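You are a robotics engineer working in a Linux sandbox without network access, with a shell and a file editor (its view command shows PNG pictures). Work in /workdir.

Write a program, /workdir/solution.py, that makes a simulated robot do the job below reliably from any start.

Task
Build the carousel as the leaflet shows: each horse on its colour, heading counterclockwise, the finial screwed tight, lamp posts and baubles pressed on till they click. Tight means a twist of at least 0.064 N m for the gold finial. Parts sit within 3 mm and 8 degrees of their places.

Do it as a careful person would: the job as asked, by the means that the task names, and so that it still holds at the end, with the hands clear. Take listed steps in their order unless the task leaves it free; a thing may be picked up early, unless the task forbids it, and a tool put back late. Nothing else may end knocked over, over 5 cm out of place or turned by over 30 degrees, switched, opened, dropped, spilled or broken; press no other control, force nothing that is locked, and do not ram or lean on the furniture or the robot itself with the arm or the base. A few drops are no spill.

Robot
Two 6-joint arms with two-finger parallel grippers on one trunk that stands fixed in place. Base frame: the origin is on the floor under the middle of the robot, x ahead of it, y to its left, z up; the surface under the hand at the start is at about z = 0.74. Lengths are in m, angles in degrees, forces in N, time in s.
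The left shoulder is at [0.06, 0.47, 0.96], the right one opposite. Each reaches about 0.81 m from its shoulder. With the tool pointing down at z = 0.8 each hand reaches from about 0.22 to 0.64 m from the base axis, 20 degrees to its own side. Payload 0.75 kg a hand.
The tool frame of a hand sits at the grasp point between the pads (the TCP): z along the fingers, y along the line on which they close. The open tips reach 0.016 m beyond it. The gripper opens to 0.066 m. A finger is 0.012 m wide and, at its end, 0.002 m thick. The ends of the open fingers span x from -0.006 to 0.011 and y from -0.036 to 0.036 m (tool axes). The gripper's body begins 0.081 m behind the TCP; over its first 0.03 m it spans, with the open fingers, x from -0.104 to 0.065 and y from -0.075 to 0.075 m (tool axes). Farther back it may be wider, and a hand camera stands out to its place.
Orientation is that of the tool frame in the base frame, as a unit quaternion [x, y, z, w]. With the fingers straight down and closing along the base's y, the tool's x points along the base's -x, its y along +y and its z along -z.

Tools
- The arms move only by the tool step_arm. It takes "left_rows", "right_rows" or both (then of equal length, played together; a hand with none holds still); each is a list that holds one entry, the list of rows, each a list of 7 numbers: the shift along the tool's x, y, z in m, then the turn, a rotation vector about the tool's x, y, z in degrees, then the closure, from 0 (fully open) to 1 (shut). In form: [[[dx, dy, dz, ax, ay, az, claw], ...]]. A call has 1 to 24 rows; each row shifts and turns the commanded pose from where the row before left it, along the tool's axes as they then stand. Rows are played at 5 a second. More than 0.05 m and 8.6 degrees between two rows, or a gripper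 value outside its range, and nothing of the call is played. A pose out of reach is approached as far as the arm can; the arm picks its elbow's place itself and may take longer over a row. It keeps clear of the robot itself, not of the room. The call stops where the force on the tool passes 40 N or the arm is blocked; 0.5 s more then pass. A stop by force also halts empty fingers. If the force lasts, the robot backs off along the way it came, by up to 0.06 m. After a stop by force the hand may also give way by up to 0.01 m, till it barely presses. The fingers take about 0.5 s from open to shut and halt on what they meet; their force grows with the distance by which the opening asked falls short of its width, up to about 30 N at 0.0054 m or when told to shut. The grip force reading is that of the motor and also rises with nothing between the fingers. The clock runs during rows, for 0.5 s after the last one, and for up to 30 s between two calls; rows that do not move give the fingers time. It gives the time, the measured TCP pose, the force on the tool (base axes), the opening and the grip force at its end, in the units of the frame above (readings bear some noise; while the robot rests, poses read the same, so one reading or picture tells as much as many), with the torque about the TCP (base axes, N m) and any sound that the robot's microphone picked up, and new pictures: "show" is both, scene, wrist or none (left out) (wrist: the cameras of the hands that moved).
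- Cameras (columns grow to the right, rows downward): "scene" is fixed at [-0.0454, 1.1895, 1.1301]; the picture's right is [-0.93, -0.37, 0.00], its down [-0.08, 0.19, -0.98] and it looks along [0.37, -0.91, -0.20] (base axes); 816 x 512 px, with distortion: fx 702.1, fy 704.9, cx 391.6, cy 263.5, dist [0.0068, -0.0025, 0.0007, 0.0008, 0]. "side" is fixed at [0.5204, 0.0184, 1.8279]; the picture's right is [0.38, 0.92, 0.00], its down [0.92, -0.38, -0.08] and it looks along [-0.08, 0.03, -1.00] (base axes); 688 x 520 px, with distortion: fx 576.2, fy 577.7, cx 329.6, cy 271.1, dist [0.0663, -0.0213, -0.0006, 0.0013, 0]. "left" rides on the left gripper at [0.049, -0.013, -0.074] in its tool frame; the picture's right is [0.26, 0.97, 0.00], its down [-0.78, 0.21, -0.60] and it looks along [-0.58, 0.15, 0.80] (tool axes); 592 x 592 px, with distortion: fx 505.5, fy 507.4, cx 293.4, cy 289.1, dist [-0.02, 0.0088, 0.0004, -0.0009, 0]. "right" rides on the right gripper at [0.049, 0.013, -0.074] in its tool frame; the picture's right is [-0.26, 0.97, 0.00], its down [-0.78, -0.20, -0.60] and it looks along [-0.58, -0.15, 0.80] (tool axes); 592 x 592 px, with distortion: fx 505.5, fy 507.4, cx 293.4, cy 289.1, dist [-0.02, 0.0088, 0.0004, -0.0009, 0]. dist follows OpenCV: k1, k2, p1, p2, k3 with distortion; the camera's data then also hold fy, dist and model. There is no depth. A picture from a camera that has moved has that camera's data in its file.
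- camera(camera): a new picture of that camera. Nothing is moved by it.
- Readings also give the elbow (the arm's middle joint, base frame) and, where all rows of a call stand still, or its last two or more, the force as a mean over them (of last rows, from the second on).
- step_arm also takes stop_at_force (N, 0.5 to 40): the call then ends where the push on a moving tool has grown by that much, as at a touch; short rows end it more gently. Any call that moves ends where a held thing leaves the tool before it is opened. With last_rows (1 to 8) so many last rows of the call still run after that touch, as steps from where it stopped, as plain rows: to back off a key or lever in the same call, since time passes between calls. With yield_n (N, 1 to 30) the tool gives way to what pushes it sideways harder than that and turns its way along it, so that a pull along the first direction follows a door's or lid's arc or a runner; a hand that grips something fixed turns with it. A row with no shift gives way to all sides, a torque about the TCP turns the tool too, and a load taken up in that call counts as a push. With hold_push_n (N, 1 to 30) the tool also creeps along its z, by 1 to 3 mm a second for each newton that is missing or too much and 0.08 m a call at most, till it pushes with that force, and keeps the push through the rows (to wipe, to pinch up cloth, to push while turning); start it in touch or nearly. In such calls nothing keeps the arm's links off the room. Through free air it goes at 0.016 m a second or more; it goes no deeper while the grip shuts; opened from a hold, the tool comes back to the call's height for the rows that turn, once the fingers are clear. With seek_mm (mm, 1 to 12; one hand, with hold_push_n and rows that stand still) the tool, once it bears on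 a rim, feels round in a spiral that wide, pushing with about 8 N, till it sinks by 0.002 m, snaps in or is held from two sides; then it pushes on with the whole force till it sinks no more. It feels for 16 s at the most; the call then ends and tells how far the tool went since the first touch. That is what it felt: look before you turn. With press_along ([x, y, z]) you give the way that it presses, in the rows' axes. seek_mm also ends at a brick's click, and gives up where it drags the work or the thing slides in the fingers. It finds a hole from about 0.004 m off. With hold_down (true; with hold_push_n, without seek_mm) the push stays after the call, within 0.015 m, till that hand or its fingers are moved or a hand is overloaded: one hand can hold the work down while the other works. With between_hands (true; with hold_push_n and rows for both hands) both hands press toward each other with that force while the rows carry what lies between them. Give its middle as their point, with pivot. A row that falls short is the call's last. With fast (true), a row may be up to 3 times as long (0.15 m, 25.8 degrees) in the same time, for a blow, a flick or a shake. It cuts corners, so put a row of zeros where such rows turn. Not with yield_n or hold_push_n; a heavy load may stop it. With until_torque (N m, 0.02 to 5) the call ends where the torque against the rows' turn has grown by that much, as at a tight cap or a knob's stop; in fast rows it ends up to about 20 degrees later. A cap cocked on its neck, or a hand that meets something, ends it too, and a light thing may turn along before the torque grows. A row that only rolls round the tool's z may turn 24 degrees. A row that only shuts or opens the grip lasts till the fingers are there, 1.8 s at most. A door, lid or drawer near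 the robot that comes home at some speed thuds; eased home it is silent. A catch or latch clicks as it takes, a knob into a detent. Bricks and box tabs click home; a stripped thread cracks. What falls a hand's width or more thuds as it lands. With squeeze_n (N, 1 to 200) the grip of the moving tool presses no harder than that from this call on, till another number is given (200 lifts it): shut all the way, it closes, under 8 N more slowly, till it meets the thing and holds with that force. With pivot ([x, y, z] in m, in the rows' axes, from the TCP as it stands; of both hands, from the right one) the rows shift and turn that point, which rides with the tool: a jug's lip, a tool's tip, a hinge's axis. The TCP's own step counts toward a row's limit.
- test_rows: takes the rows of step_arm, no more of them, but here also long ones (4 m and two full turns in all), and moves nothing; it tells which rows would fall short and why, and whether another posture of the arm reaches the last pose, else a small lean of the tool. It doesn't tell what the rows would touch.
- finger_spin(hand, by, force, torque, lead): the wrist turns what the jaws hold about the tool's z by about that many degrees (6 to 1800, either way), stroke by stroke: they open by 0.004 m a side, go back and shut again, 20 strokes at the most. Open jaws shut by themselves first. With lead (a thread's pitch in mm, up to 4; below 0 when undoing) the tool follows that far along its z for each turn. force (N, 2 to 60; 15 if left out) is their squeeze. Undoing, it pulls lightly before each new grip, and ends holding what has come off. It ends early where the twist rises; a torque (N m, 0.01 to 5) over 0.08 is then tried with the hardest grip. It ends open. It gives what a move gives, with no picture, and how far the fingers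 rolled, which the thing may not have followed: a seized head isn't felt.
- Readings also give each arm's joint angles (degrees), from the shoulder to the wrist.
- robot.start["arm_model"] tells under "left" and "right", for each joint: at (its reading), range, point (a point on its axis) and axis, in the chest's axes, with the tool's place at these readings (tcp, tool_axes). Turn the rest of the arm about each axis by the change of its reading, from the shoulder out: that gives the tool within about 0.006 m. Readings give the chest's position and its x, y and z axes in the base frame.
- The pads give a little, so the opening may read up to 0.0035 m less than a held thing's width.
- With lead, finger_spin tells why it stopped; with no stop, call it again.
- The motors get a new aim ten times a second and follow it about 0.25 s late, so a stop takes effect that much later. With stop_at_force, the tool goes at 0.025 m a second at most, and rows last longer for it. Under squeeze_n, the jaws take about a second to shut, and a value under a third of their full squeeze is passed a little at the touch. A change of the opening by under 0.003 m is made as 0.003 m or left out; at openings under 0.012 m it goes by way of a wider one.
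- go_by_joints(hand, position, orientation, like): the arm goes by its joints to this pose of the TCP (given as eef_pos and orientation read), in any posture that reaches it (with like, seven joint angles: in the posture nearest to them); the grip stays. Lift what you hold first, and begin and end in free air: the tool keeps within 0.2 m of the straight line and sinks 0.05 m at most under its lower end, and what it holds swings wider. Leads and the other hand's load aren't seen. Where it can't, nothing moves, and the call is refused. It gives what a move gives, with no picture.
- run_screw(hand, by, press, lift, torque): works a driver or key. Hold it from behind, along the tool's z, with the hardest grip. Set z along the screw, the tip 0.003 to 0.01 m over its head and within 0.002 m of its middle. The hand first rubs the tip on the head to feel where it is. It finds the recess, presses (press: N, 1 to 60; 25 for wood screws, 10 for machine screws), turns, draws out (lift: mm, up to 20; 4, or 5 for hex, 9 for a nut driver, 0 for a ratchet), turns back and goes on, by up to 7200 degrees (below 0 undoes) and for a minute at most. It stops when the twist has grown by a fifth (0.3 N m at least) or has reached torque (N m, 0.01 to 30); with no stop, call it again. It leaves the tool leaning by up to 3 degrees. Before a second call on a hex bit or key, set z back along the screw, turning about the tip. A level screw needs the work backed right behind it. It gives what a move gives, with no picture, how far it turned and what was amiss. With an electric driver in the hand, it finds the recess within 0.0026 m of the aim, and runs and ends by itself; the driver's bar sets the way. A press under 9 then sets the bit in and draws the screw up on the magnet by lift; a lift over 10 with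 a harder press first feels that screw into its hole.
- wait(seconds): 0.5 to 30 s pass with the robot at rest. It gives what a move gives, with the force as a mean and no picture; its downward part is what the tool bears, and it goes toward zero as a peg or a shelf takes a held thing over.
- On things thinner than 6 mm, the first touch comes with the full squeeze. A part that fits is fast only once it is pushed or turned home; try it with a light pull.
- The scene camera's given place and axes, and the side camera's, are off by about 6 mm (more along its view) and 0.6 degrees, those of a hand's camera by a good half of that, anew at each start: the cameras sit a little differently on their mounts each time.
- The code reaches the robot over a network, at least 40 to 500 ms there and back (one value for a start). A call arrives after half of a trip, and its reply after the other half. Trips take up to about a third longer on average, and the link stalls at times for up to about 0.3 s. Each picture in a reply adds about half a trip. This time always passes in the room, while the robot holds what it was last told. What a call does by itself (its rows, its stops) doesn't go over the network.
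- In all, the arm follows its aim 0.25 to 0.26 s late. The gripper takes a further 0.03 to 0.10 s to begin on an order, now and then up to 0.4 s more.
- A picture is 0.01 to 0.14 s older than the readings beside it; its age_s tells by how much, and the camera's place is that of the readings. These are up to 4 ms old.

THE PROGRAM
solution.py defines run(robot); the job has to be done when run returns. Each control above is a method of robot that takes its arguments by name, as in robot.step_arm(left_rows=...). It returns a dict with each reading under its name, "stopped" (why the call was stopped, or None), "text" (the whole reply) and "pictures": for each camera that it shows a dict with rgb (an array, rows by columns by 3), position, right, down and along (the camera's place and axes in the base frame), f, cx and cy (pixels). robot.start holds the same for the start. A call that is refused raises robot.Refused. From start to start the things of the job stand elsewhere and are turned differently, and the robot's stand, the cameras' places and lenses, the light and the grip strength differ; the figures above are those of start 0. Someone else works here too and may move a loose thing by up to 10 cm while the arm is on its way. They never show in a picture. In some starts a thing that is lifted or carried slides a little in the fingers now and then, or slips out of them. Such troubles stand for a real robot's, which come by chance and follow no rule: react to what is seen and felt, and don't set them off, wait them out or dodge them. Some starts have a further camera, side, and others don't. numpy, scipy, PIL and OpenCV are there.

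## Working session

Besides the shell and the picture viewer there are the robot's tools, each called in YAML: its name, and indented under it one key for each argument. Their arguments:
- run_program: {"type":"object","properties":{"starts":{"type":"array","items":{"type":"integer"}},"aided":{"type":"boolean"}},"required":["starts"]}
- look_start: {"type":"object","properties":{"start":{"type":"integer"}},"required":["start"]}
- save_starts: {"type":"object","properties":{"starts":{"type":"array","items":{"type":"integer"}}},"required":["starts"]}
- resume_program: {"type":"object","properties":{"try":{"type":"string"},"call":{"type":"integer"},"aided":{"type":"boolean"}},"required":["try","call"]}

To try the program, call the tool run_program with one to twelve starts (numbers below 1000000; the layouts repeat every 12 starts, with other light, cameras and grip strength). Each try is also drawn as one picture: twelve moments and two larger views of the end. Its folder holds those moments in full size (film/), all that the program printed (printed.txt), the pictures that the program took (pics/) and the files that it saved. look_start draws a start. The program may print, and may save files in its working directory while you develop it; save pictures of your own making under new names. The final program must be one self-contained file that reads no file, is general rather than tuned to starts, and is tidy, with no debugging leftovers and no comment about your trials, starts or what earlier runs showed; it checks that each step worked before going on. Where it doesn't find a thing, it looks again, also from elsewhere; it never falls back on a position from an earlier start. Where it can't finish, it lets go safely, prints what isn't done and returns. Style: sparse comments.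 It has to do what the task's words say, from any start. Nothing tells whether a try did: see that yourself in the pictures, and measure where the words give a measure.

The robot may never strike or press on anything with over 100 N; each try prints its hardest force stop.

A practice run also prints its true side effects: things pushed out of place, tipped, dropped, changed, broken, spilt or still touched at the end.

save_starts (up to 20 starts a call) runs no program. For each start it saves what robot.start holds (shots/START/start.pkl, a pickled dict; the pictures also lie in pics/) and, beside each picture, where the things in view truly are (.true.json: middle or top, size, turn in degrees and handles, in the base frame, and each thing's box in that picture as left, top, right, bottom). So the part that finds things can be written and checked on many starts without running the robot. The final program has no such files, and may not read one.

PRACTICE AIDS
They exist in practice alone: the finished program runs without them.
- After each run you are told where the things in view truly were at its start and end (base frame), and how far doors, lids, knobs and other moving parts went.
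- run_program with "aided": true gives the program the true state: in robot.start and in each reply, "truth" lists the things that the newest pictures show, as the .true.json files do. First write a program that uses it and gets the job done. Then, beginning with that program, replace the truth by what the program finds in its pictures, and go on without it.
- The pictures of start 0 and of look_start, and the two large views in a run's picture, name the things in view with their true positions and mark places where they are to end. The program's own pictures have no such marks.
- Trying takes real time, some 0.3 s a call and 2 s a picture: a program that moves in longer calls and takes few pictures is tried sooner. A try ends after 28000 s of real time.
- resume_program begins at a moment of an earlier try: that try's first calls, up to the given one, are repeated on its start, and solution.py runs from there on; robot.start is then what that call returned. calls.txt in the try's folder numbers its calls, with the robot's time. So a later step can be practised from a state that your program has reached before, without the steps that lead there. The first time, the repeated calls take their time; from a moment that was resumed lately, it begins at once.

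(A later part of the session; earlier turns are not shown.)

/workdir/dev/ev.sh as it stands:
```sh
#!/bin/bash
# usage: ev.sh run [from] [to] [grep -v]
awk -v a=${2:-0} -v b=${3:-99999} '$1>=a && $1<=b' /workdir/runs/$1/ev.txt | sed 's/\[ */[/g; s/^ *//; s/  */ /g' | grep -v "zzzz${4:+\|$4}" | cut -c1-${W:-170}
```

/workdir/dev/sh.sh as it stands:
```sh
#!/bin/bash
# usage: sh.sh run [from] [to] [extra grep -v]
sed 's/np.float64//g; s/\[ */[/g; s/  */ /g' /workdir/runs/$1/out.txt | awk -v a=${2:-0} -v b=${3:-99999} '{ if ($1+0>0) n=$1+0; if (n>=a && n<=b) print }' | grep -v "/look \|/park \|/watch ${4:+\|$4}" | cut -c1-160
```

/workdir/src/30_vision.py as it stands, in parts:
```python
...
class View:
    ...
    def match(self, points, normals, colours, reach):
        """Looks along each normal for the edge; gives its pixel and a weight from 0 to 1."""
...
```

run_program:
  starts: [156,157,158,159,160,161,162,163,164,165,166,167]
  aided: true

```text
start 156: the program ran to its end; ended at 2527 s after 1400 calls; force stops 0; side effects: none; picture: runs/038_start156/film.png
truly, at the start (base frame, m): pink horse middle [0.371, -0.019, 0.784], turned 127.0 degrees; teal horse middle [0.383, 0.048, 0.784], turned -172.0 degrees; purple horse middle [0.53, -0.045, 0.789], turned -90.0 degrees; white horse middle [0.31, -0.138, 0.784], turned 173.0 degrees; lower column middle [0.474, -0.33, 0.765], turned -93.0 degrees; upper column middle [0.53, -0.195, 0.797], turned -90.0 degrees; striped canopy middle [0.39, 0.314, 0.772], turned -11.0 degrees; lamp post middle [0.653, -0.068, 0.753], turned -6.0 degrees; lamp post middle [0.578, -0.094, 0.759], turned -20.0 degrees; lamp post middle [0.605, 0.199, 0.759], turned -74.0 degrees; lamp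 post middle [0.578, -0.155, 0.759], turned 57.0 degrees; gold finial middle [0.404, 0.19, 0.752], turned 78.0 degrees; purple bauble middle [0.572, 0.396, 0.76], turned 142.0 degrees; purple bauble middle [0.627, 0.343, 0.763], turned -90.0 degrees; purple bauble middle [0.629, 0.073, 0.76], turned -143.0 degrees; purple bauble middle [0.666, 0.113, 0.748], turned -91.0 degrees
truly, at the end (base frame, m): pink horse middle [0.476, 0.095, 0.824], turned -89.0 degrees; teal horse middle [0.529, 0.052, 0.824], turned 1.0 degrees; purple horse middle [0.572, 0.105, 0.824], turned 91.0 degrees; white horse middle [0.52, 0.148, 0.824], turned -179.0 degrees; lower column middle [0.525, 0.1, 0.805], turned 180.0 degrees; upper column middle [0.525, 0.1, 0.872], turned -2.0 degrees; striped canopy middle [0.525, 0.1, 0.893], turned 90.0 degrees; lamp post middle [0.478, 0.053, 0.813], turned -143.0 degrees; lamp post middle [0.477, 0.147, 0.813], turned -125.0 degrees; lamp post middle [0.572, 0.054, 0.813], turned 86.0 degrees; lamp post middle [0.571, 0.148, 0.813], turned -60.0 degrees; gold finial middle [0.525, 0.1, 0.933], turned -42.0 degrees; purple bauble middle [0.471, 0.1, 0.902], turned 64.0 degrees; purple bauble middle [0.526, 0.046, 0.902], turned -156.0 degrees; purple bauble middle [0.525, 0.154, 0.902], turned 31.0 degrees; purple bauble middle [0.579, 0.101, 0.902], turned 102.0 degrees
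done 16 t2527 ok

start 157: the program ran to its end; ended at 3213 s after 1659 calls; force stops 0; side effects: none; picture: runs/038_start157/film.png
truly, at the start (base frame, m): pink horse middle [0.318, -0.239, 0.784], turned -108.0 degrees; teal horse middle [0.355, -0.107, 0.784], turned 8.0 degrees; purple horse middle [0.53, -0.245, 0.789], turned -90.0 degrees; white horse middle [0.325, -0.159, 0.784], turned -109.0 degrees; lower column middle [0.462, -0.452, 0.765], turned -54.0 degrees; upper column middle [0.355, -0.412, 0.757], turned -67.0 degrees; striped canopy middle [0.427, 0.092, 0.775], turned 3.0 degrees; lamp post middle [0.629, -0.318, 0.759], turned -18.0 degrees; lamp post middle [0.676, -0.306, 0.747], turned 38.0 degrees; lamp post middle [0.642, -0.192, 0.759], turned 58.0 degrees; lamp post middle [0.606, -0.402, 0.759], turned -65.0 degrees; gold finial middle [0.498, 0.212, 0.764], turned -125.0 degrees; purple bauble middle [0.565, 0.167, 0.76], turned 21.0 degrees; purple bauble middle [0.629, 0.172, 0.76], turned 72.0 degrees; purple bauble middle [0.638, -0.081, 0.76], turned -20.0 degrees; purple bauble middle [0.602, 0.09, 0.76], turned -58.0 degrees
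truly, at the end (base frame, m): pink horse middle [0.48, -0.104, 0.824], turned -90.0 degrees; teal horse middle [0.532, -0.148, 0.824], turned 0.0 degrees; purple horse middle [0.575, -0.096, 0.824], turned 90.0 degrees; white horse middle [0.523, -0.052, 0.824], turned 177.0 degrees; lower column middle [0.528, -0.1, 0.805], turned -90.0 degrees; upper column middle [0.528, -0.099, 0.872], turned 90.0 degrees; striped canopy middle [0.528, -0.099, 0.893], turned -90.0 degrees; lamp post middle [0.575, -0.053, 0.813], turned 121.0 degrees; lamp post middle [0.481, -0.052, 0.813], turned -93.0 degrees; lamp post middle [0.48, -0.146, 0.813], turned -113.0 degrees; lamp post middle [0.574, -0.147, 0.813], turned -91.0 degrees; gold finial middle [0.528, -0.099, 0.933], turned 63.0 degrees; purple bauble middle [0.582, -0.099, 0.902], turned 110.0 degrees; purple bauble middle [0.474, -0.099, 0.902], turned 114.0 degrees; purple bauble middle [0.527, -0.045, 0.902], turned 166.0 degrees; purple bauble middle [0.528, -0.153, 0.902], turned 88.0 degrees
done 16 t3212 END the pink horse leans

start 158: the program ran to its end; ended at 2263 s after 1439 calls; force stops 0; side effects: none; picture: runs/038_start158/film.png
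truly, at the start (base frame, m): pink horse middle [0.345, -0.15, 0.784], turned 109.0 degrees; teal horse middle [0.322, -0.049, 0.784], turned -11.0 degrees; purple horse middle [0.358, 0.06, 0.784], turned 22.0 degrees; white horse middle [0.38, 0.003, 0.784], turned -103.0 degrees; lower column middle [0.37, -0.184, 0.757], turned 96.0 degrees; upper column middle [0.53, -0.195, 0.797], turned -90.0 degrees; striped canopy middle [0.51, 0.28, 0.775], turned -90.0 degrees; lamp post middle [0.644, 0.205, 0.759], turned -1.0 degrees; lamp post middle [0.62, -0.033, 0.759], turned -63.0 degrees; lamp post middle [0.558, -0.124, 0.759], turned 64.0 degrees; lamp post middle [0.655, -0.138, 0.753], turned -15.0 degrees; gold finial middle [0.389, 0.24, 0.752], turned -166.0 degrees; purple bauble middle [0.6, 0.386, 0.76], turned -147.0 degrees; purple bauble middle [0.627, 0.343, 0.763], turned -90.0 degrees; purple bauble middle [0.649, 0.311, 0.76], turned -89.0 degrees; purple bauble middle [0.627, 0.239, 0.763], turned -90.0 degrees
truly, at the end (base frame, m): pink horse middle [0.477, 0.095, 0.824], turned -89.0 degrees; teal horse middle [0.529, 0.051, 0.824], turned 0.0 degrees; purple horse middle [0.574, 0.103, 0.824], turned 90.0 degrees; white horse middle [0.522, 0.147, 0.824], turned -179.0 degrees; lower column middle [0.525, 0.099, 0.805], turned 180.0 degrees; upper column middle [0.525, 0.099, 0.872], turned 0.0 degrees; striped canopy middle [0.525, 0.099, 0.893], turned 0.0 degrees; lamp post middle [0.479, 0.147, 0.813], turned -160.0 degrees; lamp post middle [0.572, 0.052, 0.813], turned -136.0 degrees; lamp post middle [0.573, 0.146, 0.813], turned -153.0 degrees; lamp post middle [0.478, 0.053, 0.813], turned 88.0 degrees; gold finial middle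 [0.525, 0.099, 0.933], turned -136.0 degrees; purple bauble middle [0.525, 0.045, 0.902], turned 176.0 degrees; purple bauble middle [0.471, 0.099, 0.902], turned 141.0 degrees; purple bauble middle [0.579, 0.1, 0.902], turned 114.0 degrees; purple bauble middle [0.525, 0.153, 0.902], turned -124.0 degrees
done 16 t2262 ok

start 159: the program ran to its end; ended at 3279 s after 1679 calls; force stops 0; side effects: none; picture: runs/038_start159/film.png
truly, at the start (base frame, m): pink horse middle [0.465, -0.33, 0.789], turned -90.0 degrees; teal horse middle [0.367, -0.179, 0.784], turned -165.0 degrees; purple horse middle [0.357, -0.128, 0.784], turned -171.0 degrees; white horse middle [0.53, -0.33, 0.789], turned -90.0 degrees; lower column middle [0.448, -0.455, 0.765], turned 107.0 degrees; upper column middle [0.329, -0.313, 0.792], turned -138.0 degrees; striped canopy middle [0.468, 0.081, 0.775], turned 105.0 degrees; lamp post middle [0.664, -0.267, 0.747], turned -12.0 degrees; lamp post middle [0.636, -0.108, 0.759], turned 29.0 degrees; lamp post middle [0.642, -0.144, 0.757], turned 25.0 degrees; lamp post middle [0.653, -0.39, 0.755], turned -14.0 degrees; gold finial middle [0.536, 0.221, 0.764], turned -2.0 degrees; purple bauble middle [0.569, 0.195, 0.76], turned -167.0 degrees; purple bauble middle [0.627, 0.184, 0.76], turned -134.0 degrees; purple bauble middle [0.593, 0.114, 0.76], turned -75.0 degrees; purple bauble middle [0.59, -0.201, 0.76], turned -106.0 degrees
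truly, at the end (base frame, m): pink horse middle [0.474, -0.105, 0.824], turned -89.0 degrees; teal horse middle [0.526, -0.15, 0.824], turned -1.0 degrees; purple horse middle [0.57, -0.098, 0.824], turned 89.0 degrees; white horse middle [0.519, -0.054, 0.824], turned 180.0 degrees; lower column middle [0.523, -0.102, 0.805], turned -91.0 degrees; upper column middle [0.523, -0.102, 0.872], turned 89.0 degrees; striped canopy middle [0.523, -0.102, 0.893], turned 90.0 degrees; lamp post middle [0.474, -0.148, 0.813], turned 115.0 degrees; lamp post middle [0.476, -0.054, 0.813], turned 104.0 degrees; lamp post middle [0.568, -0.15, 0.813], turned 51.0 degrees; lamp post middle [0.57, -0.056, 0.813], turned 170.0 degrees; gold finial middle [0.523, -0.102, 0.933], turned 64.0 degrees; purple bauble middle [0.577, -0.102, 0.902], turned 166.0 degrees; purple bauble middle [0.523, -0.048, 0.902], turned 150.0 degrees; purple bauble middle [0.523, -0.156, 0.902], turned 117.0 degrees; purple bauble middle [0.469, -0.102, 0.902], turned 162.0 degrees
done 16 t3278 ok

start 160: the program ran to its end; ended at 2238 s after 1339 calls; force stops 0; side effects: canopy is still touched; picture: runs/038_start160/film.png
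truly, at the start (base frame, m): pink horse middle [0.403, -0.268, 0.784], turned 68.0 degrees; teal horse middle [0.465, -0.145, 0.789], turned -90.0 degrees; purple horse middle [0.53, -0.145, 0.789], turned -90.0 degrees; white horse middle [0.53, -0.23, 0.789], turned -90.0 degrees; lower column middle [0.329, -0.373, 0.765], turned -146.0 degrees; upper column middle [0.341, -0.063, 0.792], turned 151.0 degrees; striped canopy middle [0.51, 0.18, 0.775], turned -90.0 degrees; lamp post middle [0.656, -0.185, 0.753], turned -60.0 degrees; lamp post middle [0.625, -0.068, 0.759], turned -22.0 degrees; lamp post middle [0.64, -0.222, 0.759], turned -74.0 degrees; lamp post middle [0.615, -0.302, 0.759], turned -3.0 degrees; gold finial middle [0.475, 0.308, 0.764], turned -32.0 degrees; purple bauble middle [0.611, 0.281, 0.76], turned 17.0 degrees; purple bauble middle [0.564, 0.297, 0.76], turned 66.0 degrees; purple bauble middle [0.682, 0.232, 0.748], turned 82.0 degrees; purple bauble middle [0.637, 0.094, 0.76], turned -37.0 degrees
truly, at the end (base frame, m): pink horse middle [0.477, -0.002, 0.824], turned -89.0 degrees; teal horse middle [0.529, -0.047, 0.824], turned 0.0 degrees; purple horse middle [0.573, 0.006, 0.824], turned 89.0 degrees; white horse middle [0.521, 0.05, 0.824], turned 180.0 degrees; lower column middle [0.525, 0.001, 0.805], turned 90.0 degrees; upper column middle [0.474, -0.091, 0.889], turned -46.0 degrees; striped canopy middle [0.458, -0.087, 0.903], turned -45.0 degrees; lamp post middle [0.478, -0.045, 0.813], turned 130.0 degrees; lamp post middle [0.478, 0.049, 0.813], turned 176.0 degrees; lamp post middle [0.572, -0.046, 0.813], turned -170.0 degrees; lamp post middle [0.572, 0.048, 0.813], turned 111.0 degrees; gold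 finial middle [0.428, -0.08, 0.929], turned 174.0 degrees; purple bauble middle [0.424, -0.058, 0.87], turned -108.0 degrees; purple bauble middle [0.478, -0.112, 0.947], turned -120.0 degrees; purple bauble middle [0.426, -0.131, 0.894], turned -40.0 degrees; purple bauble middle [0.476, -0.04, 0.924], turned -75.0 degrees
done 16 t2238 END the canopy is not to be seen in its place

start 161: the program ran to its end; ended at 2666 s after 1563 calls; force stops 0; side effects: none; picture: runs/038_start161/film.png
truly, at the start (base frame, m): pink horse middle [0.465, -0.23, 0.789], turned -90.0 degrees; teal horse middle [0.357, 0.0, 0.784], turned 0.0 degrees; purple horse middle [0.402, -0.081, 0.784], turned -87.0 degrees; white horse middle [0.53, -0.23, 0.789], turned -90.0 degrees; lower column middle [0.414, -0.408, 0.765], turned 160.0 degrees; upper column middle [0.342, -0.184, 0.757], turned 81.0 degrees; striped canopy middle [0.422, 0.226, 0.775], turned 16.0 degrees; lamp post middle [0.566, -0.174, 0.759], turned 9.0 degrees; lamp post middle [0.662, -0.084, 0.747], turned 0.0 degrees; lamp post middle [0.667, -0.178, 0.747], turned -28.0 degrees; lamp post middle [0.59, -0.267, 0.759], turned -14.0 degrees; gold finial middle [0.511, 0.344, 0.749], turned -162.0 degrees; purple bauble middle [0.601, 0.297, 0.76], turned 120.0 degrees; purple bauble middle [0.626, 0.233, 0.76], turned -10.0 degrees; purple bauble middle [0.631, 0.013, 0.76], turned -102.0 degrees; purple bauble middle [0.671, 0.133, 0.748], turned 112.0 degrees
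truly, at the end (base frame, m): pink horse middle [0.478, -0.004, 0.824], turned -91.0 degrees; teal horse middle [0.53, -0.048, 0.824], turned 0.0 degrees; purple horse middle [0.574, 0.004, 0.824], turned 89.0 degrees; white horse middle [0.522, 0.048, 0.824], turned 180.0 degrees; lower column middle [0.526, 0.0, 0.805], turned -91.0 degrees; upper column middle [0.526, -0.001, 0.872], turned -92.0 degrees; striped canopy middle [0.526, 0.0, 0.893], turned -90.0 degrees; lamp post middle [0.479, 0.047, 0.813], turned -170.0 degrees; lamp post middle [0.479, -0.047, 0.813], turned 88.0 degrees; lamp post middle [0.573, -0.047, 0.813], turned -160.0 degrees; lamp post middle [0.573, 0.047, 0.813], turned -155.0 degrees; gold finial middle [0.526, -0.001, 0.933], turned -9.0 degrees; purple bauble middle [0.527, -0.054, 0.902], turned 163.0 degrees; purple bauble middle [0.526, 0.054, 0.902], turned 89.0 degrees; purple bauble middle [0.58, 0.0, 0.902], turned 95.0 degrees; purple bauble middle [0.472, 0.0, 0.902], turned 110.0 degrees
done 16 t2666 ok

start 162: the program ran to its end; ended at 2908 s after 1424 calls; force stops 0; side effects: none; picture: runs/038_start162/film.png
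truly, at the start (base frame, m): pink horse middle [0.357, -0.256, 0.784], turned -129.0 degrees; teal horse middle [0.353, -0.022, 0.784], turned 3.0 degrees; purple horse middle [0.405, -0.149, 0.784], turned -46.0 degrees; white horse middle [0.343, -0.086, 0.784], turned -165.0 degrees; lower column middle [0.451, -0.403, 0.765], turned 129.0 degrees; upper column middle [0.53, -0.295, 0.797], turned -90.0 degrees; striped canopy middle [0.396, 0.218, 0.772], turned -94.0 degrees; lamp post middle [0.644, 0.066, 0.759], turned -47.0 degrees; lamp post middle [0.592, -0.216, 0.759], turned -76.0 degrees; lamp post middle [0.559, -0.217, 0.759], turned -43.0 degrees; lamp post middle [0.635, -0.3, 0.759], turned -29.0 degrees; gold finial middle [0.509, 0.359, 0.752], turned -173.0 degrees; purple bauble middle [0.627, 0.295, 0.763], turned -90.0 degrees; purple bauble middle [0.591, 0.278, 0.76], turned -4.0 degrees; purple bauble middle [0.662, 0.105, 0.748], turned 35.0 degrees; purple bauble middle [0.623, -0.149, 0.76], turned 114.0 degrees
truly, at the end (base frame, m): pink horse middle [0.477, -0.004, 0.824], turned -88.0 degrees; teal horse middle [0.53, -0.048, 0.824], turned 1.0 degrees; purple horse middle [0.573, 0.004, 0.824], turned 91.0 degrees; white horse middle [0.521, 0.048, 0.824], turned -179.0 degrees; lower column middle [0.525, 0.0, 0.805], turned 179.0 degrees; upper column middle [0.525, 0.0, 0.872], turned -2.0 degrees; striped canopy middle [0.525, 0.0, 0.893], turned 0.0 degrees; lamp post middle [0.572, 0.047, 0.813], turned 153.0 degrees; lamp post middle [0.478, 0.047, 0.813], turned -174.0 degrees; lamp post middle [0.572, -0.047, 0.813], turned -139.0 degrees; lamp post middle [0.478, -0.047, 0.813], turned 154.0 degrees; gold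 finial middle [0.525, 0.0, 0.933], turned -10.0 degrees; purple bauble middle [0.524, -0.054, 0.902], turned -160.0 degrees; purple bauble middle [0.471, 0.0, 0.902], turned 89.0 degrees; purple bauble middle [0.525, 0.054, 0.902], turned 34.0 degrees; purple bauble middle [0.579, 0.0, 0.902], turned 107.0 degrees
done 16 t2907 ok

start 163: the program ran to its end; ended at 2054 s after 1273 calls; force stops 0; side effects: none; picture: runs/038_start163/film.png
truly, at the start (base frame, m): pink horse middle [0.411, -0.026, 0.784], turned 45.0 degrees; teal horse middle [0.412, 0.04, 0.784], turned 43.0 degrees; purple horse middle [0.406, -0.172, 0.784], turned -7.0 degrees; white horse middle [0.403, -0.133, 0.784], turned -170.0 degrees; lower column middle [0.47, -0.279, 0.765], turned 88.0 degrees; upper column middle [0.53, -0.195, 0.797], turned -90.0 degrees; striped canopy middle [0.447, 0.307, 0.775], turned 107.0 degrees; lamp post middle [0.601, -0.048, 0.759], turned -144.0 degrees; lamp post middle [0.565, -0.089, 0.759], turned -65.0 degrees; lamp post middle [0.622, -0.085, 0.759], turned -26.0 degrees; lamp post middle [0.634, -0.186, 0.759], turned 68.0 degrees; gold finial middle [0.552, 0.473, 0.749], turned 177.0 degrees; purple bauble middle [0.598, 0.362, 0.76], turned -37.0 degrees; purple bauble middle [0.583, 0.398, 0.76], turned -165.0 degrees; purple bauble middle [0.637, -0.044, 0.76], turned 77.0 degrees; purple bauble middle [0.571, 0.288, 0.76], turned -107.0 degrees
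truly, at the end (base frame, m): pink horse middle [0.477, 0.096, 0.824], turned -89.0 degrees; teal horse middle [0.529, 0.051, 0.824], turned 0.0 degrees; purple horse middle [0.573, 0.104, 0.824], turned 90.0 degrees; white horse middle [0.521, 0.147, 0.824], turned -180.0 degrees; lower column middle [0.525, 0.1, 0.805], turned 1.0 degrees; upper column middle [0.525, 0.1, 0.872], turned 1.0 degrees; striped canopy middle [0.525, 0.1, 0.893], turned -90.0 degrees; lamp post middle [0.478, 0.053, 0.813], turned 76.0 degrees; lamp post middle [0.572, 0.146, 0.813], turned 85.0 degrees; lamp post middle [0.572, 0.052, 0.813], turned -119.0 degrees; lamp post middle [0.478, 0.147, 0.813], turned -140.0 degrees; gold finial middle [0.525, 0.1, 0.933], turned 148.0 degrees; purple bauble middle [0.525, 0.154, 0.902], turned 72.0 degrees; purple bauble middle [0.579, 0.1, 0.902], turned 90.0 degrees; purple bauble middle [0.471, 0.1, 0.902], turned 163.0 degrees; purple bauble middle [0.526, 0.046, 0.902], turned 171.0 degrees
done 16 t2054 ok

start 164: the program ran to its end; ended at 2660 s after 1568 calls; force stops 0; side effects: none; picture: runs/038_start164/film.png
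truly, at the start (base frame, m): pink horse middle [0.333, -0.226, 0.784], turned 164.0 degrees; teal horse middle [0.346, -0.063, 0.784], turned -31.0 degrees; purple horse middle [0.292, -0.125, 0.784], turned 37.0 degrees; white horse middle [0.53, -0.23, 0.789], turned -90.0 degrees; lower column middle [0.401, -0.328, 0.765], turned 119.0 degrees; upper column middle [0.53, -0.295, 0.797], turned -90.0 degrees; striped canopy middle [0.51, 0.18, 0.775], turned -90.0 degrees; lamp post middle [0.557, -0.162, 0.759], turned 9.0 degrees; lamp post middle [0.663, -0.085, 0.753], turned 29.0 degrees; lamp post middle [0.635, -0.199, 0.759], turned 4.0 degrees; lamp post middle [0.573, -0.277, 0.759], turned 59.0 degrees; gold finial middle [0.51, 0.295, 0.769], turned -90.0 degrees; purple bauble middle [0.593, 0.289, 0.76], turned 138.0 degrees; purple bauble middle [0.659, 0.24, 0.751], turned 18.0 degrees; purple bauble middle [0.662, 0.075, 0.748], turned 81.0 degrees; purple bauble middle [0.575, -0.11, 0.76], turned 162.0 degrees
truly, at the end (base frame, m): pink horse middle [0.477, -0.004, 0.824], turned -91.0 degrees; teal horse middle [0.533, -0.047, 0.824], turned 0.0 degrees; purple horse middle [0.573, 0.004, 0.824], turned 90.0 degrees; white horse middle [0.517, 0.048, 0.824], turned 180.0 degrees; lower column middle [0.525, 0.0, 0.805], turned 0.0 degrees; upper column middle [0.525, 0.001, 0.872], turned 0.0 degrees; striped canopy middle [0.524, 0.001, 0.893], turned 0.0 degrees; lamp post middle [0.573, 0.047, 0.813], turned -178.0 degrees; lamp post middle [0.479, 0.048, 0.813], turned -93.0 degrees; lamp post middle [0.478, -0.046, 0.813], turned 159.0 degrees; lamp post middle [0.572, -0.047, 0.813], turned -133.0 degrees; gold finial middle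 [0.525, 0.001, 0.933], turned -175.0 degrees; purple bauble middle [0.47, 0.001, 0.902], turned 104.0 degrees; purple bauble middle [0.524, -0.053, 0.902], turned 141.0 degrees; purple bauble middle [0.578, 0.001, 0.902], turned 95.0 degrees; purple bauble middle [0.525, 0.055, 0.902], turned 74.0 degrees
done 16 t2659 END the white horse leans

start 165: the program ran to its end; ended at 2646 s after 1557 calls; force stops 0; side effects: none; picture: runs/038_start165/film.png
truly, at the start (base frame, m): pink horse middle [0.386, -0.015, 0.784], turned 70.0 degrees; teal horse middle [0.465, -0.145, 0.789], turned -90.0 degrees; purple horse middle [0.342, -0.16, 0.784], turned 114.0 degrees; white horse middle [0.53, -0.23, 0.789], turned -90.0 degrees; lower column middle [0.431, -0.381, 0.757], turned -5.0 degrees; upper column middle [0.53, -0.295, 0.797], turned -90.0 degrees; striped canopy middle [0.406, 0.203, 0.773], turned 93.0 degrees; lamp post middle [0.577, 0.113, 0.759], turned 35.0 degrees; lamp post middle [0.555, -0.183, 0.759], turned 83.0 degrees; lamp post middle [0.651, -0.153, 0.755], turned 6.0 degrees; lamp post middle [0.558, -0.255, 0.759], turned -55.0 degrees; gold finial middle [0.41, 0.088, 0.749], turned 105.0 degrees; purple bauble middle [0.584, 0.232, 0.76], turned -172.0 degrees; purple bauble middle [0.634, 0.276, 0.76], turned -100.0 degrees; purple bauble middle [0.642, 0.027, 0.76], turned -60.0 degrees; purple bauble middle [0.585, -0.125, 0.76], turned 156.0 degrees
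truly, at the end (base frame, m): pink horse middle [0.478, -0.004, 0.824], turned -88.0 degrees; teal horse middle [0.53, -0.048, 0.824], turned 1.0 degrees; purple horse middle [0.574, 0.007, 0.824], turned 91.0 degrees; white horse middle [0.522, 0.048, 0.824], turned -179.0 degrees; lower column middle [0.526, 0.0, 0.805], turned 88.0 degrees; upper column middle [0.526, 0.0, 0.872], turned -5.0 degrees; striped canopy middle [0.526, 0.0, 0.893], turned 1.0 degrees; lamp post middle [0.573, -0.047, 0.813], turned 153.0 degrees; lamp post middle [0.479, 0.047, 0.813], turned 41.0 degrees; lamp post middle [0.573, 0.047, 0.813], turned -156.0 degrees; lamp post middle [0.479, -0.047, 0.813], turned 90.0 degrees; gold finial middle [0.526, 0.0, 0.933], turned -47.0 degrees; purple bauble middle [0.527, -0.054, 0.902], turned 179.0 degrees; purple bauble middle [0.58, 0.001, 0.902], turned 109.0 degrees; purple bauble middle [0.472, -0.002, 0.902], turned 134.0 degrees; purple bauble middle [0.525, 0.054, 0.902], turned -77.0 degrees
done 16 t2646 ok

start 166: the program ran to its end; ended at 2207 s after 1372 calls; force stops 0; side effects: none; picture: runs/038_start166/film.png
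truly, at the start (base frame, m): pink horse middle [0.465, -0.33, 0.789], turned -90.0 degrees; teal horse middle [0.353, -0.358, 0.784], turned -132.0 degrees; purple horse middle [0.53, -0.245, 0.789], turned -90.0 degrees; white horse middle [0.409, -0.142, 0.784], turned -89.0 degrees; lower column middle [0.335, -0.426, 0.765], turned 145.0 degrees; upper column middle [0.33, -0.144, 0.792], turned -158.0 degrees; striped canopy middle [0.51, 0.08, 0.775], turned -90.0 degrees; lamp post middle [0.645, -0.139, 0.759], turned -38.0 degrees; lamp post middle [0.635, -0.051, 0.759], turned 67.0 degrees; lamp post middle [0.597, -0.205, 0.759], turned -11.0 degrees; lamp post middle [0.625, -0.373, 0.759], turned -20.0 degrees; gold finial middle [0.462, 0.202, 0.764], turned 78.0 degrees; purple bauble middle [0.598, 0.19, 0.76], turned -122.0 degrees; purple bauble middle [0.612, 0.152, 0.76], turned -23.0 degrees; purple bauble middle [0.677, 0.144, 0.748], turned -25.0 degrees; purple bauble middle [0.674, -0.213, 0.748], turned 178.0 degrees
truly, at the end (base frame, m): pink horse middle [0.477, -0.104, 0.824], turned -91.0 degrees; teal horse middle [0.53, -0.148, 0.824], turned 0.0 degrees; purple horse middle [0.574, -0.096, 0.824], turned 90.0 degrees; white horse middle [0.521, -0.051, 0.824], turned 180.0 degrees; lower column middle [0.526, -0.1, 0.805], turned -2.0 degrees; upper column middle [0.525, -0.1, 0.872], turned 86.0 degrees; striped canopy middle [0.526, -0.099, 0.893], turned -2.0 degrees; lamp post middle [0.573, -0.053, 0.813], turned -173.0 degrees; lamp post middle [0.478, -0.146, 0.813], turned -10.0 degrees; lamp post middle [0.479, -0.052, 0.813], turned 138.0 degrees; lamp post middle [0.572, -0.147, 0.813], turned -103.0 degrees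; gold finial middle [0.525, -0.1, 0.933], turned 7.0 degrees; purple bauble middle [0.524, -0.153, 0.902], turned 163.0 degrees; purple bauble middle [0.527, -0.045, 0.902], turned 88.0 degrees; purple bauble middle [0.58, -0.101, 0.902], turned 80.0 degrees; purple bauble middle [0.472, -0.098, 0.902], turned 54.0 degrees
done 16 t2207 END the left camera cannot be brought there

start 167: the program ran to its end; ended at 2241 s after 1424 calls; force stops 0; side effects: none; picture: runs/038_start167/film.png
truly, at the start (base frame, m): pink horse middle [0.465, -0.33, 0.789], turned -90.0 degrees; teal horse middle [0.405, -0.218, 0.784], turned -37.0 degrees; purple horse middle [0.365, -0.373, 0.784], turned -63.0 degrees; white horse middle [0.53, -0.33, 0.789], turned -90.0 degrees; lower column middle [0.472, -0.478, 0.765], turned -68.0 degrees; upper column middle [0.338, -0.098, 0.757], turned -109.0 degrees; striped canopy middle [0.51, 0.08, 0.775], turned -90.0 degrees; lamp post middle [0.571, -0.21, 0.759], turned -52.0 degrees; lamp post middle [0.569, -0.243, 0.759], turned 79.0 degrees; lamp post middle [0.612, -0.221, 0.759], turned 12.0 degrees; lamp post middle [0.608, -0.394, 0.759], turned -60.0 degrees; gold finial middle [0.547, 0.258, 0.757], turned 91.0 degrees; purple bauble middle [0.606, 0.209, 0.76], turned -130.0 degrees; purple bauble middle [0.612, 0.151, 0.76], turned -35.0 degrees; purple bauble middle [0.639, -0.063, 0.76], turned -92.0 degrees; purple bauble middle [0.641, -0.14, 0.76], turned 56.0 degrees
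truly, at the end (base frame, m): pink horse middle [0.477, -0.105, 0.824], turned -90.0 degrees; teal horse middle [0.529, -0.148, 0.824], turned -1.0 degrees; purple horse middle [0.573, -0.096, 0.824], turned 90.0 degrees; white horse middle [0.521, -0.052, 0.824], turned -179.0 degrees; lower column middle [0.525, -0.1, 0.805], turned -89.0 degrees; upper column middle [0.525, -0.1, 0.872], turned 94.0 degrees; striped canopy middle [0.524, -0.1, 0.893], turned -88.0 degrees; lamp post middle [0.572, -0.148, 0.813], turned -175.0 degrees; lamp post middle [0.572, -0.054, 0.813], turned 163.0 degrees; lamp post middle [0.478, -0.147, 0.813], turned -114.0 degrees; lamp post middle [0.478, -0.053, 0.813], turned 171.0 degrees; gold finial middle [0.525, -0.1, 0.933], turned -5.0 degrees; purple bauble middle [0.47, -0.102, 0.902], turned 102.0 degrees; purple bauble middle [0.578, -0.099, 0.902], turned -99.0 degrees; purple bauble middle [0.526, -0.154, 0.902], turned -93.0 degrees; purple bauble middle [0.523, -0.046, 0.902], turned -172.0 degrees
done 16 t2241 ok
```

```bash
cd /workdir/runs; for s in $(seq 156 167); do f=038_start$s/ev.txt; echo "== $s $(grep BUILT $f | cut -c1-40)"; awk '/BUILT/{b=1} !b && /TROUBLE/' $f | sed 's/  */ /g; s/@.*//; s/TROUBLE //' | tr '\n' ';' | cut -c1-600; echo; awk '/BUILT/{b=1} !b && /lean ->/' $f | sed 's/.*lean -> //; s/ yaw.*//; s/\[true-([^)]*)//' | tr '\n' ' ' | cut -c1-300; echo; done
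```

```text
== 156 1236 t2234 BUILT ck=2233.9
 588 t1075 the right arm finds no free way ; 636 t1167 the lower column does not sit well in the hand ; 647 t1186 the left hand falls short ;

purpleH(-0.0,0.3,0.0)  tilt0 pinkH(-0.0,-0.0,0.0)  tilt0 tealH(-0.3,-0.0,-0.0)  tilt0 whiteH(-0.1,0.0,0.0)  tilt0 

== 157 1338 t2580 BUILT ck=2579.9
 359 t722 the lamp post is not where it was ; 453 t906 the lamp post is not where it was ; 460 t917 the lamp post is not where it was ;

purpleH(0.0,-0.8,-0.0)  tilt0 pinkH(0.0,0.1,-0.0)  tilt0 tealH(-0.1,0.0,-0.0)  tilt0 whiteH(-0.0,0.0,0.0)  tilt0 

== 158 1278 t2005 BUILT ck=2005.1
 503 t819 the pink horse does not sit well ; 545 t884 the lower column is not where it was ; 552 t893 the lower column is not where it was ; 761 t1217 the finial does not sit well in the hand ;1138 t1780 the bauble cannot be brought to its place in this grip ;

purpleH(0.0,-0.1,-0.0)  tilt0 pinkH(-0.0,0.2,-0.0)  tilt0 tealH(-0.8,-0.0,-0.0)  tilt0 whiteH(0.2,-0.0,-0.0)  tilt0 

== 159 1500 t2922 BUILT ck=2922.2
 346 t714 the right hand falls short ; 354 t729 the right hand falls short ; 357 t734 the purple horse slipped out of the hand ; 366 t750 the purple horse is not where it was ; 433 t884 the lamp post slipped out of the hand ; 442 t900 the lamp post is not where it was ; 619 t1239 the lamp post slipped out of the hand ; 966 t1915 the canopy slipped out of the hand ;

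purpleH(0.0,-0.6,-0.0)  tilt0 pinkH(-0.0,0.6,-0.0)  tilt0 tealH(-0.3,0.0,-0.0)  tilt0 whiteH(0.2,-0.0,-0.0)  tilt0 

== 160 1180 t1992 BUILT ck=1992.0
 614 t1078 the left hand falls short ;

purpleH(-0.0,0.0,0.0)  tilt0 pinkH(0.0,0.1,-0.0)  tilt0 tealH(-0.1,-0.0,-0.0)  tilt0 whiteH(-0.2,0.0,0.0)  tilt0 

== 161 1297 t2227 BUILT ck=2227.3
 377 t695 the right hand falls short ; 651 t1175 the upper column slipped out of the hand ; 771 t1381 the left hand falls short ;

purpleH(0.0,-0.2,-0.0)  tilt0 pinkH(-0.0,0.3,-0.0)  tilt0 tealH(-0.3,-0.0,-0.0)  tilt0 whiteH(-0.2,0.0,0.0)  tilt0 

== 162 1239 t2531 BUILT ck=2530.6
 381 t799 the right elbow went past straight ; 464 t985 the teal horse is not where it was ; 471 t998 the teal horse is not where it was ;

purpleH(0.0,-3.6,-0.0)  tilt0 pinkH(-0.0,0.1,-0.0)  tilt0 tealH(-0.3,-0.0,-0.0)  tilt0 whiteH(-0.2,0.0,0.0)  tilt0 

== 163 1101 t1768 BUILT ck=1768.2

purpleH(-0.0,-0.5,-0.0)  tilt0 pinkH(0.0,0.3,-0.0)  tilt0 tealH(-0.8,-0.0,-0.0)  tilt0 whiteH(-0.1,0.0,0.0)  tilt0 

== 164 1278 t2169 BUILT ck=2168.6
 138 t277 the teal horse is not where it was ; 146 t287 the teal horse is not where it was ; 500 t892 the white horse does not sit well ;

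purpleH(-0.0,2.0,0.0)  tilt0 pinkH(0.0,0.0,-0.0)  tilt0 tealH(-0.0,0.0,-0.0)  tilt0 whiteH(-0.3,0.0,0.0)  tilt0 

== 165 1363 t2311 BUILT ck=2310.7
 79 t159 the bauble is not where it was ; 87 t171 the bauble is not where it was ; 496 t876 the pink horse is not where it was ; 505 t890 the pink horse is not where it was ; 716 t1264 the left hand falls short ;1211 t2053 the bauble does not click ;

purpleH(0.0,-3.4,-0.0)  tilt0 pinkH(-0.0,0.3,-0.0)  tilt0 tealH(-0.6,0.0,-0.0)  tilt0 whiteH(-0.0,0.0,0.0)  tilt0 

== 166 1371 t2206 BUILT ck=2205.5
 262 t443 the lamp post is not where it was ; 352 t582 the right hand falls short ; 354 t585 the pink horse slipped out of the hand ; 362 t596 the pink horse is not where it was ;

purpleH(-0.0,0.3,0.0)  tilt0 pinkH(0.0,0.3,-0.0)  tilt0 tealH(-0.3,-0.0,-0.0)  tilt0 whiteH(-0.0,0.0,0.0)  tilt0 

== 167 1274 t2017 BUILT ck=2016.9
 259 t457 the left arm finds no free way ; 343 t587 the lamp post is not where it was ; 350 t596 the lamp post is not where it was ; 674 t1109 the teal horse is not in its place ;

purpleH(-0.0,-0.3,-0.0)  tilt0 pinkH(0.0,0.3,-0.0)  tilt0 tealH(-0.3,-0.0,-0.0)  tilt0 whiteH(-0.0,0.0,0.0)  tilt0 
```

```bash
cd /workdir/runs; for s in $(seq 156 167); do f=038_start$s/ev.txt; echo "== $s"; awk '/BUILT/{b=1} b' $f | grep "HARD\|TIP\|press ->\|lean ->\|TROUBLE\|STOP" | sed 's/^ *\([0-9]*\) t[0-9]* */ /; s/press -> clicks+[01] z-floor//; s/  */ /g; s/@.*//; s/ yaw.*//; s/\[true-([^)]*)//; s/lean -> [a-z]*H//; s/\. / /g' | tr '\n' ';' | sed 's/; HARD/\nHARD/g; s/; TIP/\nTIP/g' | cut -c1-330; echo; done
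```

```text
== 156
 HARD purpleH c0.5; 4.9 F[17 -7 31.] xy(3.6,1.9)
HARD pinkH c0.0; 5.7 F[ 2 -2 23.] xy(-4.5,-2.5)
HARD tealH c0.5; 5.0 F[ 2 -6 27.] xy(-2.6,-4.3)
TIP purpleH; 3.9 F[ 7 -6 2.] xy(-1.1,-1.1); (-0.0,0.6,0.0)  tilt0
TIP pinkH; 10.3 F[-11 12 -3.] xy(-0.3,0.4); (-0.0,-0.0,0.0)  tilt0;

== 157
 HARD pinkH c0.5; 4.7 F[ 1 12 32.] xy(-4.7,7.1)
HARD tealH c0.0; 5.9 F[ 3 1 24.] xy(1.3,-4.9)
HARD whiteH c0.5; 5.1 F[ 1 6 22.] xy(-3.4,4.2)
TIP pinkH; 6.9 F[2 8 9.] xy(-2.5,3.3); (-0.2,-7.3,0.0)  tilt5; 7.6 F[-6 -2 6.] xy(-2.1,3.0); (-0.2,-7.4,0.0)  tilt5; 7.5 F[-11 -8 6.] xy(-1.9,2.1); (-0.2,-7.5,0.0)  tilt5; 6.9 F[-11 -7 4.] xy(-2.6,2.5); (-0.2,-7.2,0.0)  tilt5; 7.7 F[-12 -8 6.] xy(-1.7,2.0); TROUBLE the pink horse leans ;

== 158
 HARD tealH c0.5; 4.7 F[-5 -2 20.] xy(-5.2,-4.6)
HARD whiteH c0.0; 6.1 F[-5 5 21.] xy(0.5,4.9)
HARD purpleH c0.5; 5.7 F[ 1 5 20.] xy(3.9,3.2)
TIP tealH; 9.7 F[-13 10 -2.] xy(0.3,0.5); (-0.4,-0.0,-0.0)  tilt0
TIP whiteH; 6.6 F[3 0 2.] xy(0.1,2.1); (0.0,-0.0,-0.0)  tilt0;

== 159
 HARD whiteH c0.5; -0.8 F[-8 -4 6.] xy(-2.6,2.6)
HARD purpleH c0.0; 2.6 F[ 8 4 22.] xy(4.5,-6.7)
HARD pinkH c0.5; 4.9 F[-11 -6 20.] xy(-3.2,3.5)
TIP whiteH; 6.5 F[10 11 8.] xy(-0.3,1.2); (-0.1,0.0,0.0)  tilt0
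TIP purpleH; 8.3 F[-14 -10 -2.] xy(-0.5,-0.0); (0.0,-0.5,-0.0)  tilt0;

== 160
 HARD purpleH c0.0; 4.3 F[-13 -9 22.] xy(5.6,-0.3)
HARD pinkH c0.5; 2.6 F[-1 13 33.] xy(-8.0,9.1)
HARD tealH c0.0; STOPPED press/n3 stopped in row 2 (right hand): the held thing left the tool; the commanded pose is now the measured one; TROUBLE the right arm was stopped ; -38.5 F[ 2 2 -0.] xy(5.0,-20.3); TROUBLE the canopy is not to be seen in its place ; TROUBLE the canopy is not to be seen in its place ; TROUBLE the canopy

== 161
 HARD pinkH c0.0; 4.8 F[ -9 -12 25.] xy(-3.3,6.0)
HARD tealH c0.5; 5.2 F[-4 -7 23.] xy(4.0,-3.6)
HARD whiteH c0.0; 5.5 F[-6 6 23.] xy(1.4,4.3)
TIP pinkH; 6.9 F[2 9 7.] xy(-3.3,2.8); (0.2,-6.5,0.0)  tilt4; 7.6 F[-10 -10 -2.] xy(-0.2,-0.0); (0.2,-6.2,0.0)  tilt4; -1.3 F[ -8 -11 0.] xy(-0.2,-2.1); (0.3,-8.6,0.0)  tilt6; 5.8 F[-9 -7 5.] xy(-2.8,2.6); (-0.0,0.1,-0.0)  tilt0
TIP whiteH; 7.4 F[10 -5 5.] xy(1.5,1.3); (-0.2,0.0,0.0)  tilt0;

== 162
 HARD tealH c0.0; 5.1 F[-10 -12 25.] xy(7.9,-5.6)
HARD whiteH c0.5; 4.2 F[ 9 -1 29.] xy(5.3,4.7)
HARD purpleH c0.0; 6.3 F[-9 11 25.] xy(5.5,-0.2)
TIP tealH; 7.9 F[-12 -10 -2.] xy(-0.2,-0.0); (-0.1,-0.0,-0.0)  tilt0
TIP purpleH; 7.3 F[ 1 -1 6.] xy(2.6,-1.5); (0.0,-3.6,-0.0)  tilt0;

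== 163
 HARD whiteH c0.0; 5.4 F[-3 4 20.] xy(0.3,4.6)
HARD purpleH c0.5; 5.5 F[-5 9 19.] xy(2.1,3.7)
HARD pinkH c0.0; 5.6 F[ 0 0 23.] xy(-5.0,-2.5)
TIP whiteH; 7.5 F[11 -2 4.] xy(1.3,1.6); (-0.1,0.0,0.0)  tilt0
TIP pinkH; 9.7 F[-10 9 0.] xy(0.4,0.1); (0.0,0.3,-0.0)  tilt0;

== 164
 HARD purpleH c0.5; 3.9 F[15 8 27.] xy(4.1,-2.7)
HARD pinkH c0.0; 4.4 F[-3 -3 27.] xy(-4.2,7.3)
HARD tealH c0.5; -3.5 F[-4 -8 13.] xy(-1.6,-1.7)
TIP purpleH; 7.5 F[ 4 -1 5.] xy(2.9,-2.4); (0.0,-0.1,-0.0)  tilt0
TIP whiteH; 6.7 F[ 7 -3 7.] xy(2.9,3.2); (-7.1,0.0,0.0)  tilt5; -1.5 F[-11 10 -2.] xy(-1.6,2.2); (-8.8,0.0,0.0)  tilt6; 9.7 F[-12 10 -2.] xy(-0.8,-0.1); (-8.8,0.0,0.0)  tilt6; 8.3 F[-12 11 -2.] xy(-0.6,-0.4); (-8.6,0.0,0.0)  tilt6; -1.5 F[-11 8 0.] xy(-4.3,0.7); TROUBLE the white horse leans ;

== 165
 HARD pinkH c0.5; 5.4 F[-2 -3 28.] xy(-4.1,-4.4)
HARD tealH c0.0; 5.6 F[ 3 1 21.] xy(1.8,-6.2)
HARD whiteH c0.5; -2.7 F[ 3 -1 11.] xy(1.1,1.7)
TIP pinkH; 5.8 F[-6 4 5.] xy(-2.8,-2.6); (-0.0,0.4,-0.0)  tilt0
TIP purpleH; 5.7 F[ 9 -6 8.] xy(1.5,1.4); (-0.0,3.4,0.0)  tilt4;

== 166
 TROUBLE the left camera cannot be brought there ; TROUBLE the left camera cannot be brought there ;

== 167
 HARD whiteH c0.5; 5.4 F[ 2 7 27.] xy(-1.3,4.2)
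HARD purpleH c0.0; 5.9 F[12 6 25.] xy(4.1,-4.2)
HARD pinkH c0.5; 5.3 F[-5 -2 21.] xy(-2.9,3.4)
TIP whiteH; 6.3 F[10 8 7.] xy(1.4,-0.4); (-0.0,0.0,0.0)  tilt0
TIP tealH; 11.0 F[-13 -6 -0.] xy(-1.2,0.9); (-0.3,-0.0,-0.0)  tilt0;
```

```bash
cd /workdir/dev; n=$(grep "HARD pinkH" ../runs/038_start160/ev.txt | awk '{print $1}'); bash sh.sh 038_start160 $((n+3)) $((n+52)) "send\|land\|hover\|lift" | sed 's/\/n3//' | cut -c1-150; W=200 bash ev.sh 038_start160 $n $((n+60)) | grep -v "press\|TROUBLE"
```

```text
1217 t2056 look r op27.2 g0 F[7. 9. -1.] tool [-57. -3.5 172.9]
 refine measure/best_fit bauble q0.83 [-53.2 -1.2 101. ] tilt [-0.1 0.2] change [0.1 -0.3 -0.5] [-0. -0.1 0. ] [0]
1218 t2058 thumb r op8.5 g0 F[11. 12. 2.] tool [-57.8 -3.5 173.1]
1221 t2064 press r op8.7 g0 F[-8. -8. 6.] tool [-61.9 0.5 134.6]
1222 t2065 press r op8.8 g0 F[-6. -5. 12.] tool [-61.8 3.1 134.3]
1223 t2066 press r op8.8 g0 F[-6. -4. 13.] tool [-62.1 4.3 134. ]
1224 t2067 press r op8.8 g1 F[-8. -4. 18.] tool [-62.4 4. 133.6]
1225 t2068 press r op9.0 g1 F[-5. 2. 22.] tool [-62.8 4.6 133. ]
1226 t2070 press r op9.4 g2 F[0. 11. 28.] tool [-63.5 5.4 132.1]
1227 t2071 press r op9.7 g3 F[-1. 13. 33.] tool [-64.8 5.9 131. ]
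# press -> clicks+0 z-floor 2.6 F[-1. 13. 33.] xy(-8.0,9.1)
1228 t2073 slacken r op3.6 g1 F[-2. -2. -1.] tool [-68.6 8.1 132.3]
1232 t2080 look l op65.6 g0 F[-4. 6. 1.] tool [-165.4 18.8 141.6]
1235 t2087 look l op65.6 g0 F[-11. 8. -2.] tool [41.7 96.6 206.9]
 refine measure/best_fit canopy q0.58 [1. 0.8 79.3] tilt [-0.1 0.1] change [0.4 0.7 -0.4] [0.1 -0.2 -0.2] [0, 0]
 refine measure/best_fit canopy q0.58 [1. 0.8 79.3] tilt [-0.1 0.1] change [0.4 0.7 -0.4] [0.1 -0.2 5.8] [0, 0]
 refine measure/best_fit canopy q0.58 [1. 0.8 79.3] tilt [-0.1 0.1] change [0.4 0.7 -0.4] [0.1 -0.2 -6.2] [0, 0]
# view_of -> bauble
# HARD tealH c0.0
# thumb bauble(1.8,-53.2,112.4)
1236 t2089 thumb r op26.7 g0 F[-3. -2. -5.] tool [-69. 8.9 170.4]
1240 t2095 look r op26.7 g0 F[-1. 0. 3.] tool [-3.5 -52.9 173.2]
 refine measure/best_fit bauble q0.85 [1.8 -53.3 100.8] tilt [-0.2 0.1] change [0. -0.2 -0.3] [-0. -0.1 0. ] [0]
1241 t2096 thumb r op7.3 g0 F[-6. -6. 0.] tool [-3.8 -54.5 170. ]
1247 t2109 press r op7.5 g1 F[-7. -9. 6.] tool [3.3 -58.3 134.7]
1248 t2110 press r op7.7 g1 F[5. 4. 13.] tool [5.2 -58. 134.4]
1249 t2111 press r op7.7 g1 F[3. 2. 16.] tool [5.5 -58.7 133.9]
1250 t2112 press r op7.7 g1 F[4. 2. 18.] tool [6.1 -60.2 133.2]
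1251 t2114 press r op8.2 g15 F[1. -0. 20.] tool [7.2 -61.6 131.7]
1252 t2115 press r op8.0 g14 F[-9. -10. 22.] tool [7.9 -62.6 130.9]
1253 t2116 press r op7.1 g0 F[2. 2. -0.] tool [4. -74.1 89.9] STOP stopped in row 2 (right hand): the held thing left the tool; the commanded pose is 
# STOPPED press stopped in row 2 (right hand): the held thing left the tool; the commanded pose is now the measured one
# TROUBLE the right arm was stopped @ persist thumb press play take_stock
# press -> clicks+0 z-floor -38.5 F[2. 2. -0.] xy(5.0,-20.3)
1254 t2117 slacken r op7.1 g0 F[4. 5. -6.] tool [4.1 -74.2 91.7]
# true_up ck=2118.1
1257 t2121 look l op65.6 g0 F[-4. 9. 0.] tool [-111.7 69.3 150.6]
1260 t2126 look l op65.6 g0 F[-10. 7. -2.] tool [20. 85. 150.2]
 refine measure/best_fit canopy q0.06 [0.7 0.5 79.3] tilt [-1.2 0.2] change [-0.3 -0.3 -0. ] [-0.1 -1.1 -0.1] [0, 0]
 refine measure/best_fit canopy q0.04 [0.8 1.1 79.4] tilt [-0.6 0.3] change [-0.2 0.3 0.1] [-0.3 -0.5 0.3] [0, 0]
 refine measure/best_fit canopy q0.05 [0.9 0.5 79.4] tilt [-0.6 0.5] change [-0.1 -0.3 0. ] [-0.5 -0.5 -1. ] [0, 0]
# TROUBLE the canopy is not to be seen in its place @ persist true_up view_of watch register
Trouble: the canopy is not to be seen in its place.
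# recover 
# find 
# true_up ck=2128.8
1210 t2043 view_of -> bauble
1210 t2043 HARD pinkH c0.5
1210 t2043 thumb bauble(-53.3,-0.8,112.8)
1235 t2087 view_of -> bauble
1235 t2087 HARD tealH c0.0
1235 t2087 thumb bauble(1.8,-53.2,112.4)
1255 t2118 true_up ck=2118.1
1260 t2126 recover 
1262 t2129 find 
1262 t2129 true_up ck=2128.8
1267 t2136 recover 
1269 t2138 find 
1269 t2138 true_up ck=2138.2
```

```bash
cd /workdir/dev; cat > t118.py <<'E'
import glob,re,sys,numpy as np
for f in sorted(glob.glob('/workdir/runs/%s_*/out.txt'%sys.argv[1])):
    cur=[];kind=None;first=None;res={'post':[],'bauble':[]};th=0
    for l in open(f):
        if 'BUILT' in l: break
        m=re.match(r'# step \d+ (\w+)',l)
        if m: kind=m[1]; th=0
        if l.startswith('# thumb'): th=1
        m=re.match(r'\d+ t\d+ press/n3 . op([\d.]+) g(\d+) F\[(.*?)\]',l)
        if m: cur.append(np.array(m[3].split(),float))
        if l.startswith('# press ->'):
            res[kind].append('%s%d:%d%s'%('T'*th,len(cur),cur[-1][2] if cur else 0,'' if '+1' in l else '!')); cur=[]
    if any(int(x.split(':')[1].strip('!'))>16 for x in res['bauble']): print(f.split('/')[3][9:],' '.join(res['post']),'|',' '.join(res['bauble']))
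E
python3 t118.py '03[12378]'
```

```text
111 2:16 4:22 3:20 3:17 | 1:10 3:11 5:22! T7:20 4:12
112 4:14 2:16 4:21 5:14 | 3:18 1:11 1:11 2:8
114 2:15 2:15 4:20 4:22 | 6:20! T2:11 2:11 3:8 2:13
128 4:21 3:17 3:20 4:20 | 14:26! 2:7 1:9 7:28 2:12
129 2:15 4:22 5:23 4:19 | 1:10 1:9 3:11 3:17
133 4:21 4:21 4:20 2:15 | 6:24! T8:24 1:11 1:10 1:11
146 6:17! T3:15 5:16 5:18 5:18 | 1:10 1:5 6:16! T3:2! T3:2! T2:1! T7:22 1:10
149 3:17 5:18 4:16 2:15 | 1:11 1:9 4:19 4:13! T1:1! T7:25
155 2:15 3:19 3:14 4:19 | 2:12 2:7 6:20! T6:20 1:10
157 3:15 5:22 4:21 6:18! T2:11 | 1:10 2:12 6:18! T4:13 1:12
159 2:14 3:16 4:20 4:17 | 1:13 1:10 2:13 6:18!
165 2:15 3:15 3:16 3:17 | 1:11 6:23! T3:4! T4:10 1:10 2:8
167 3:14 6:19! T5:23 4:18 4:18 | 4:18 4:12 6:22! T4:11 1:8
```

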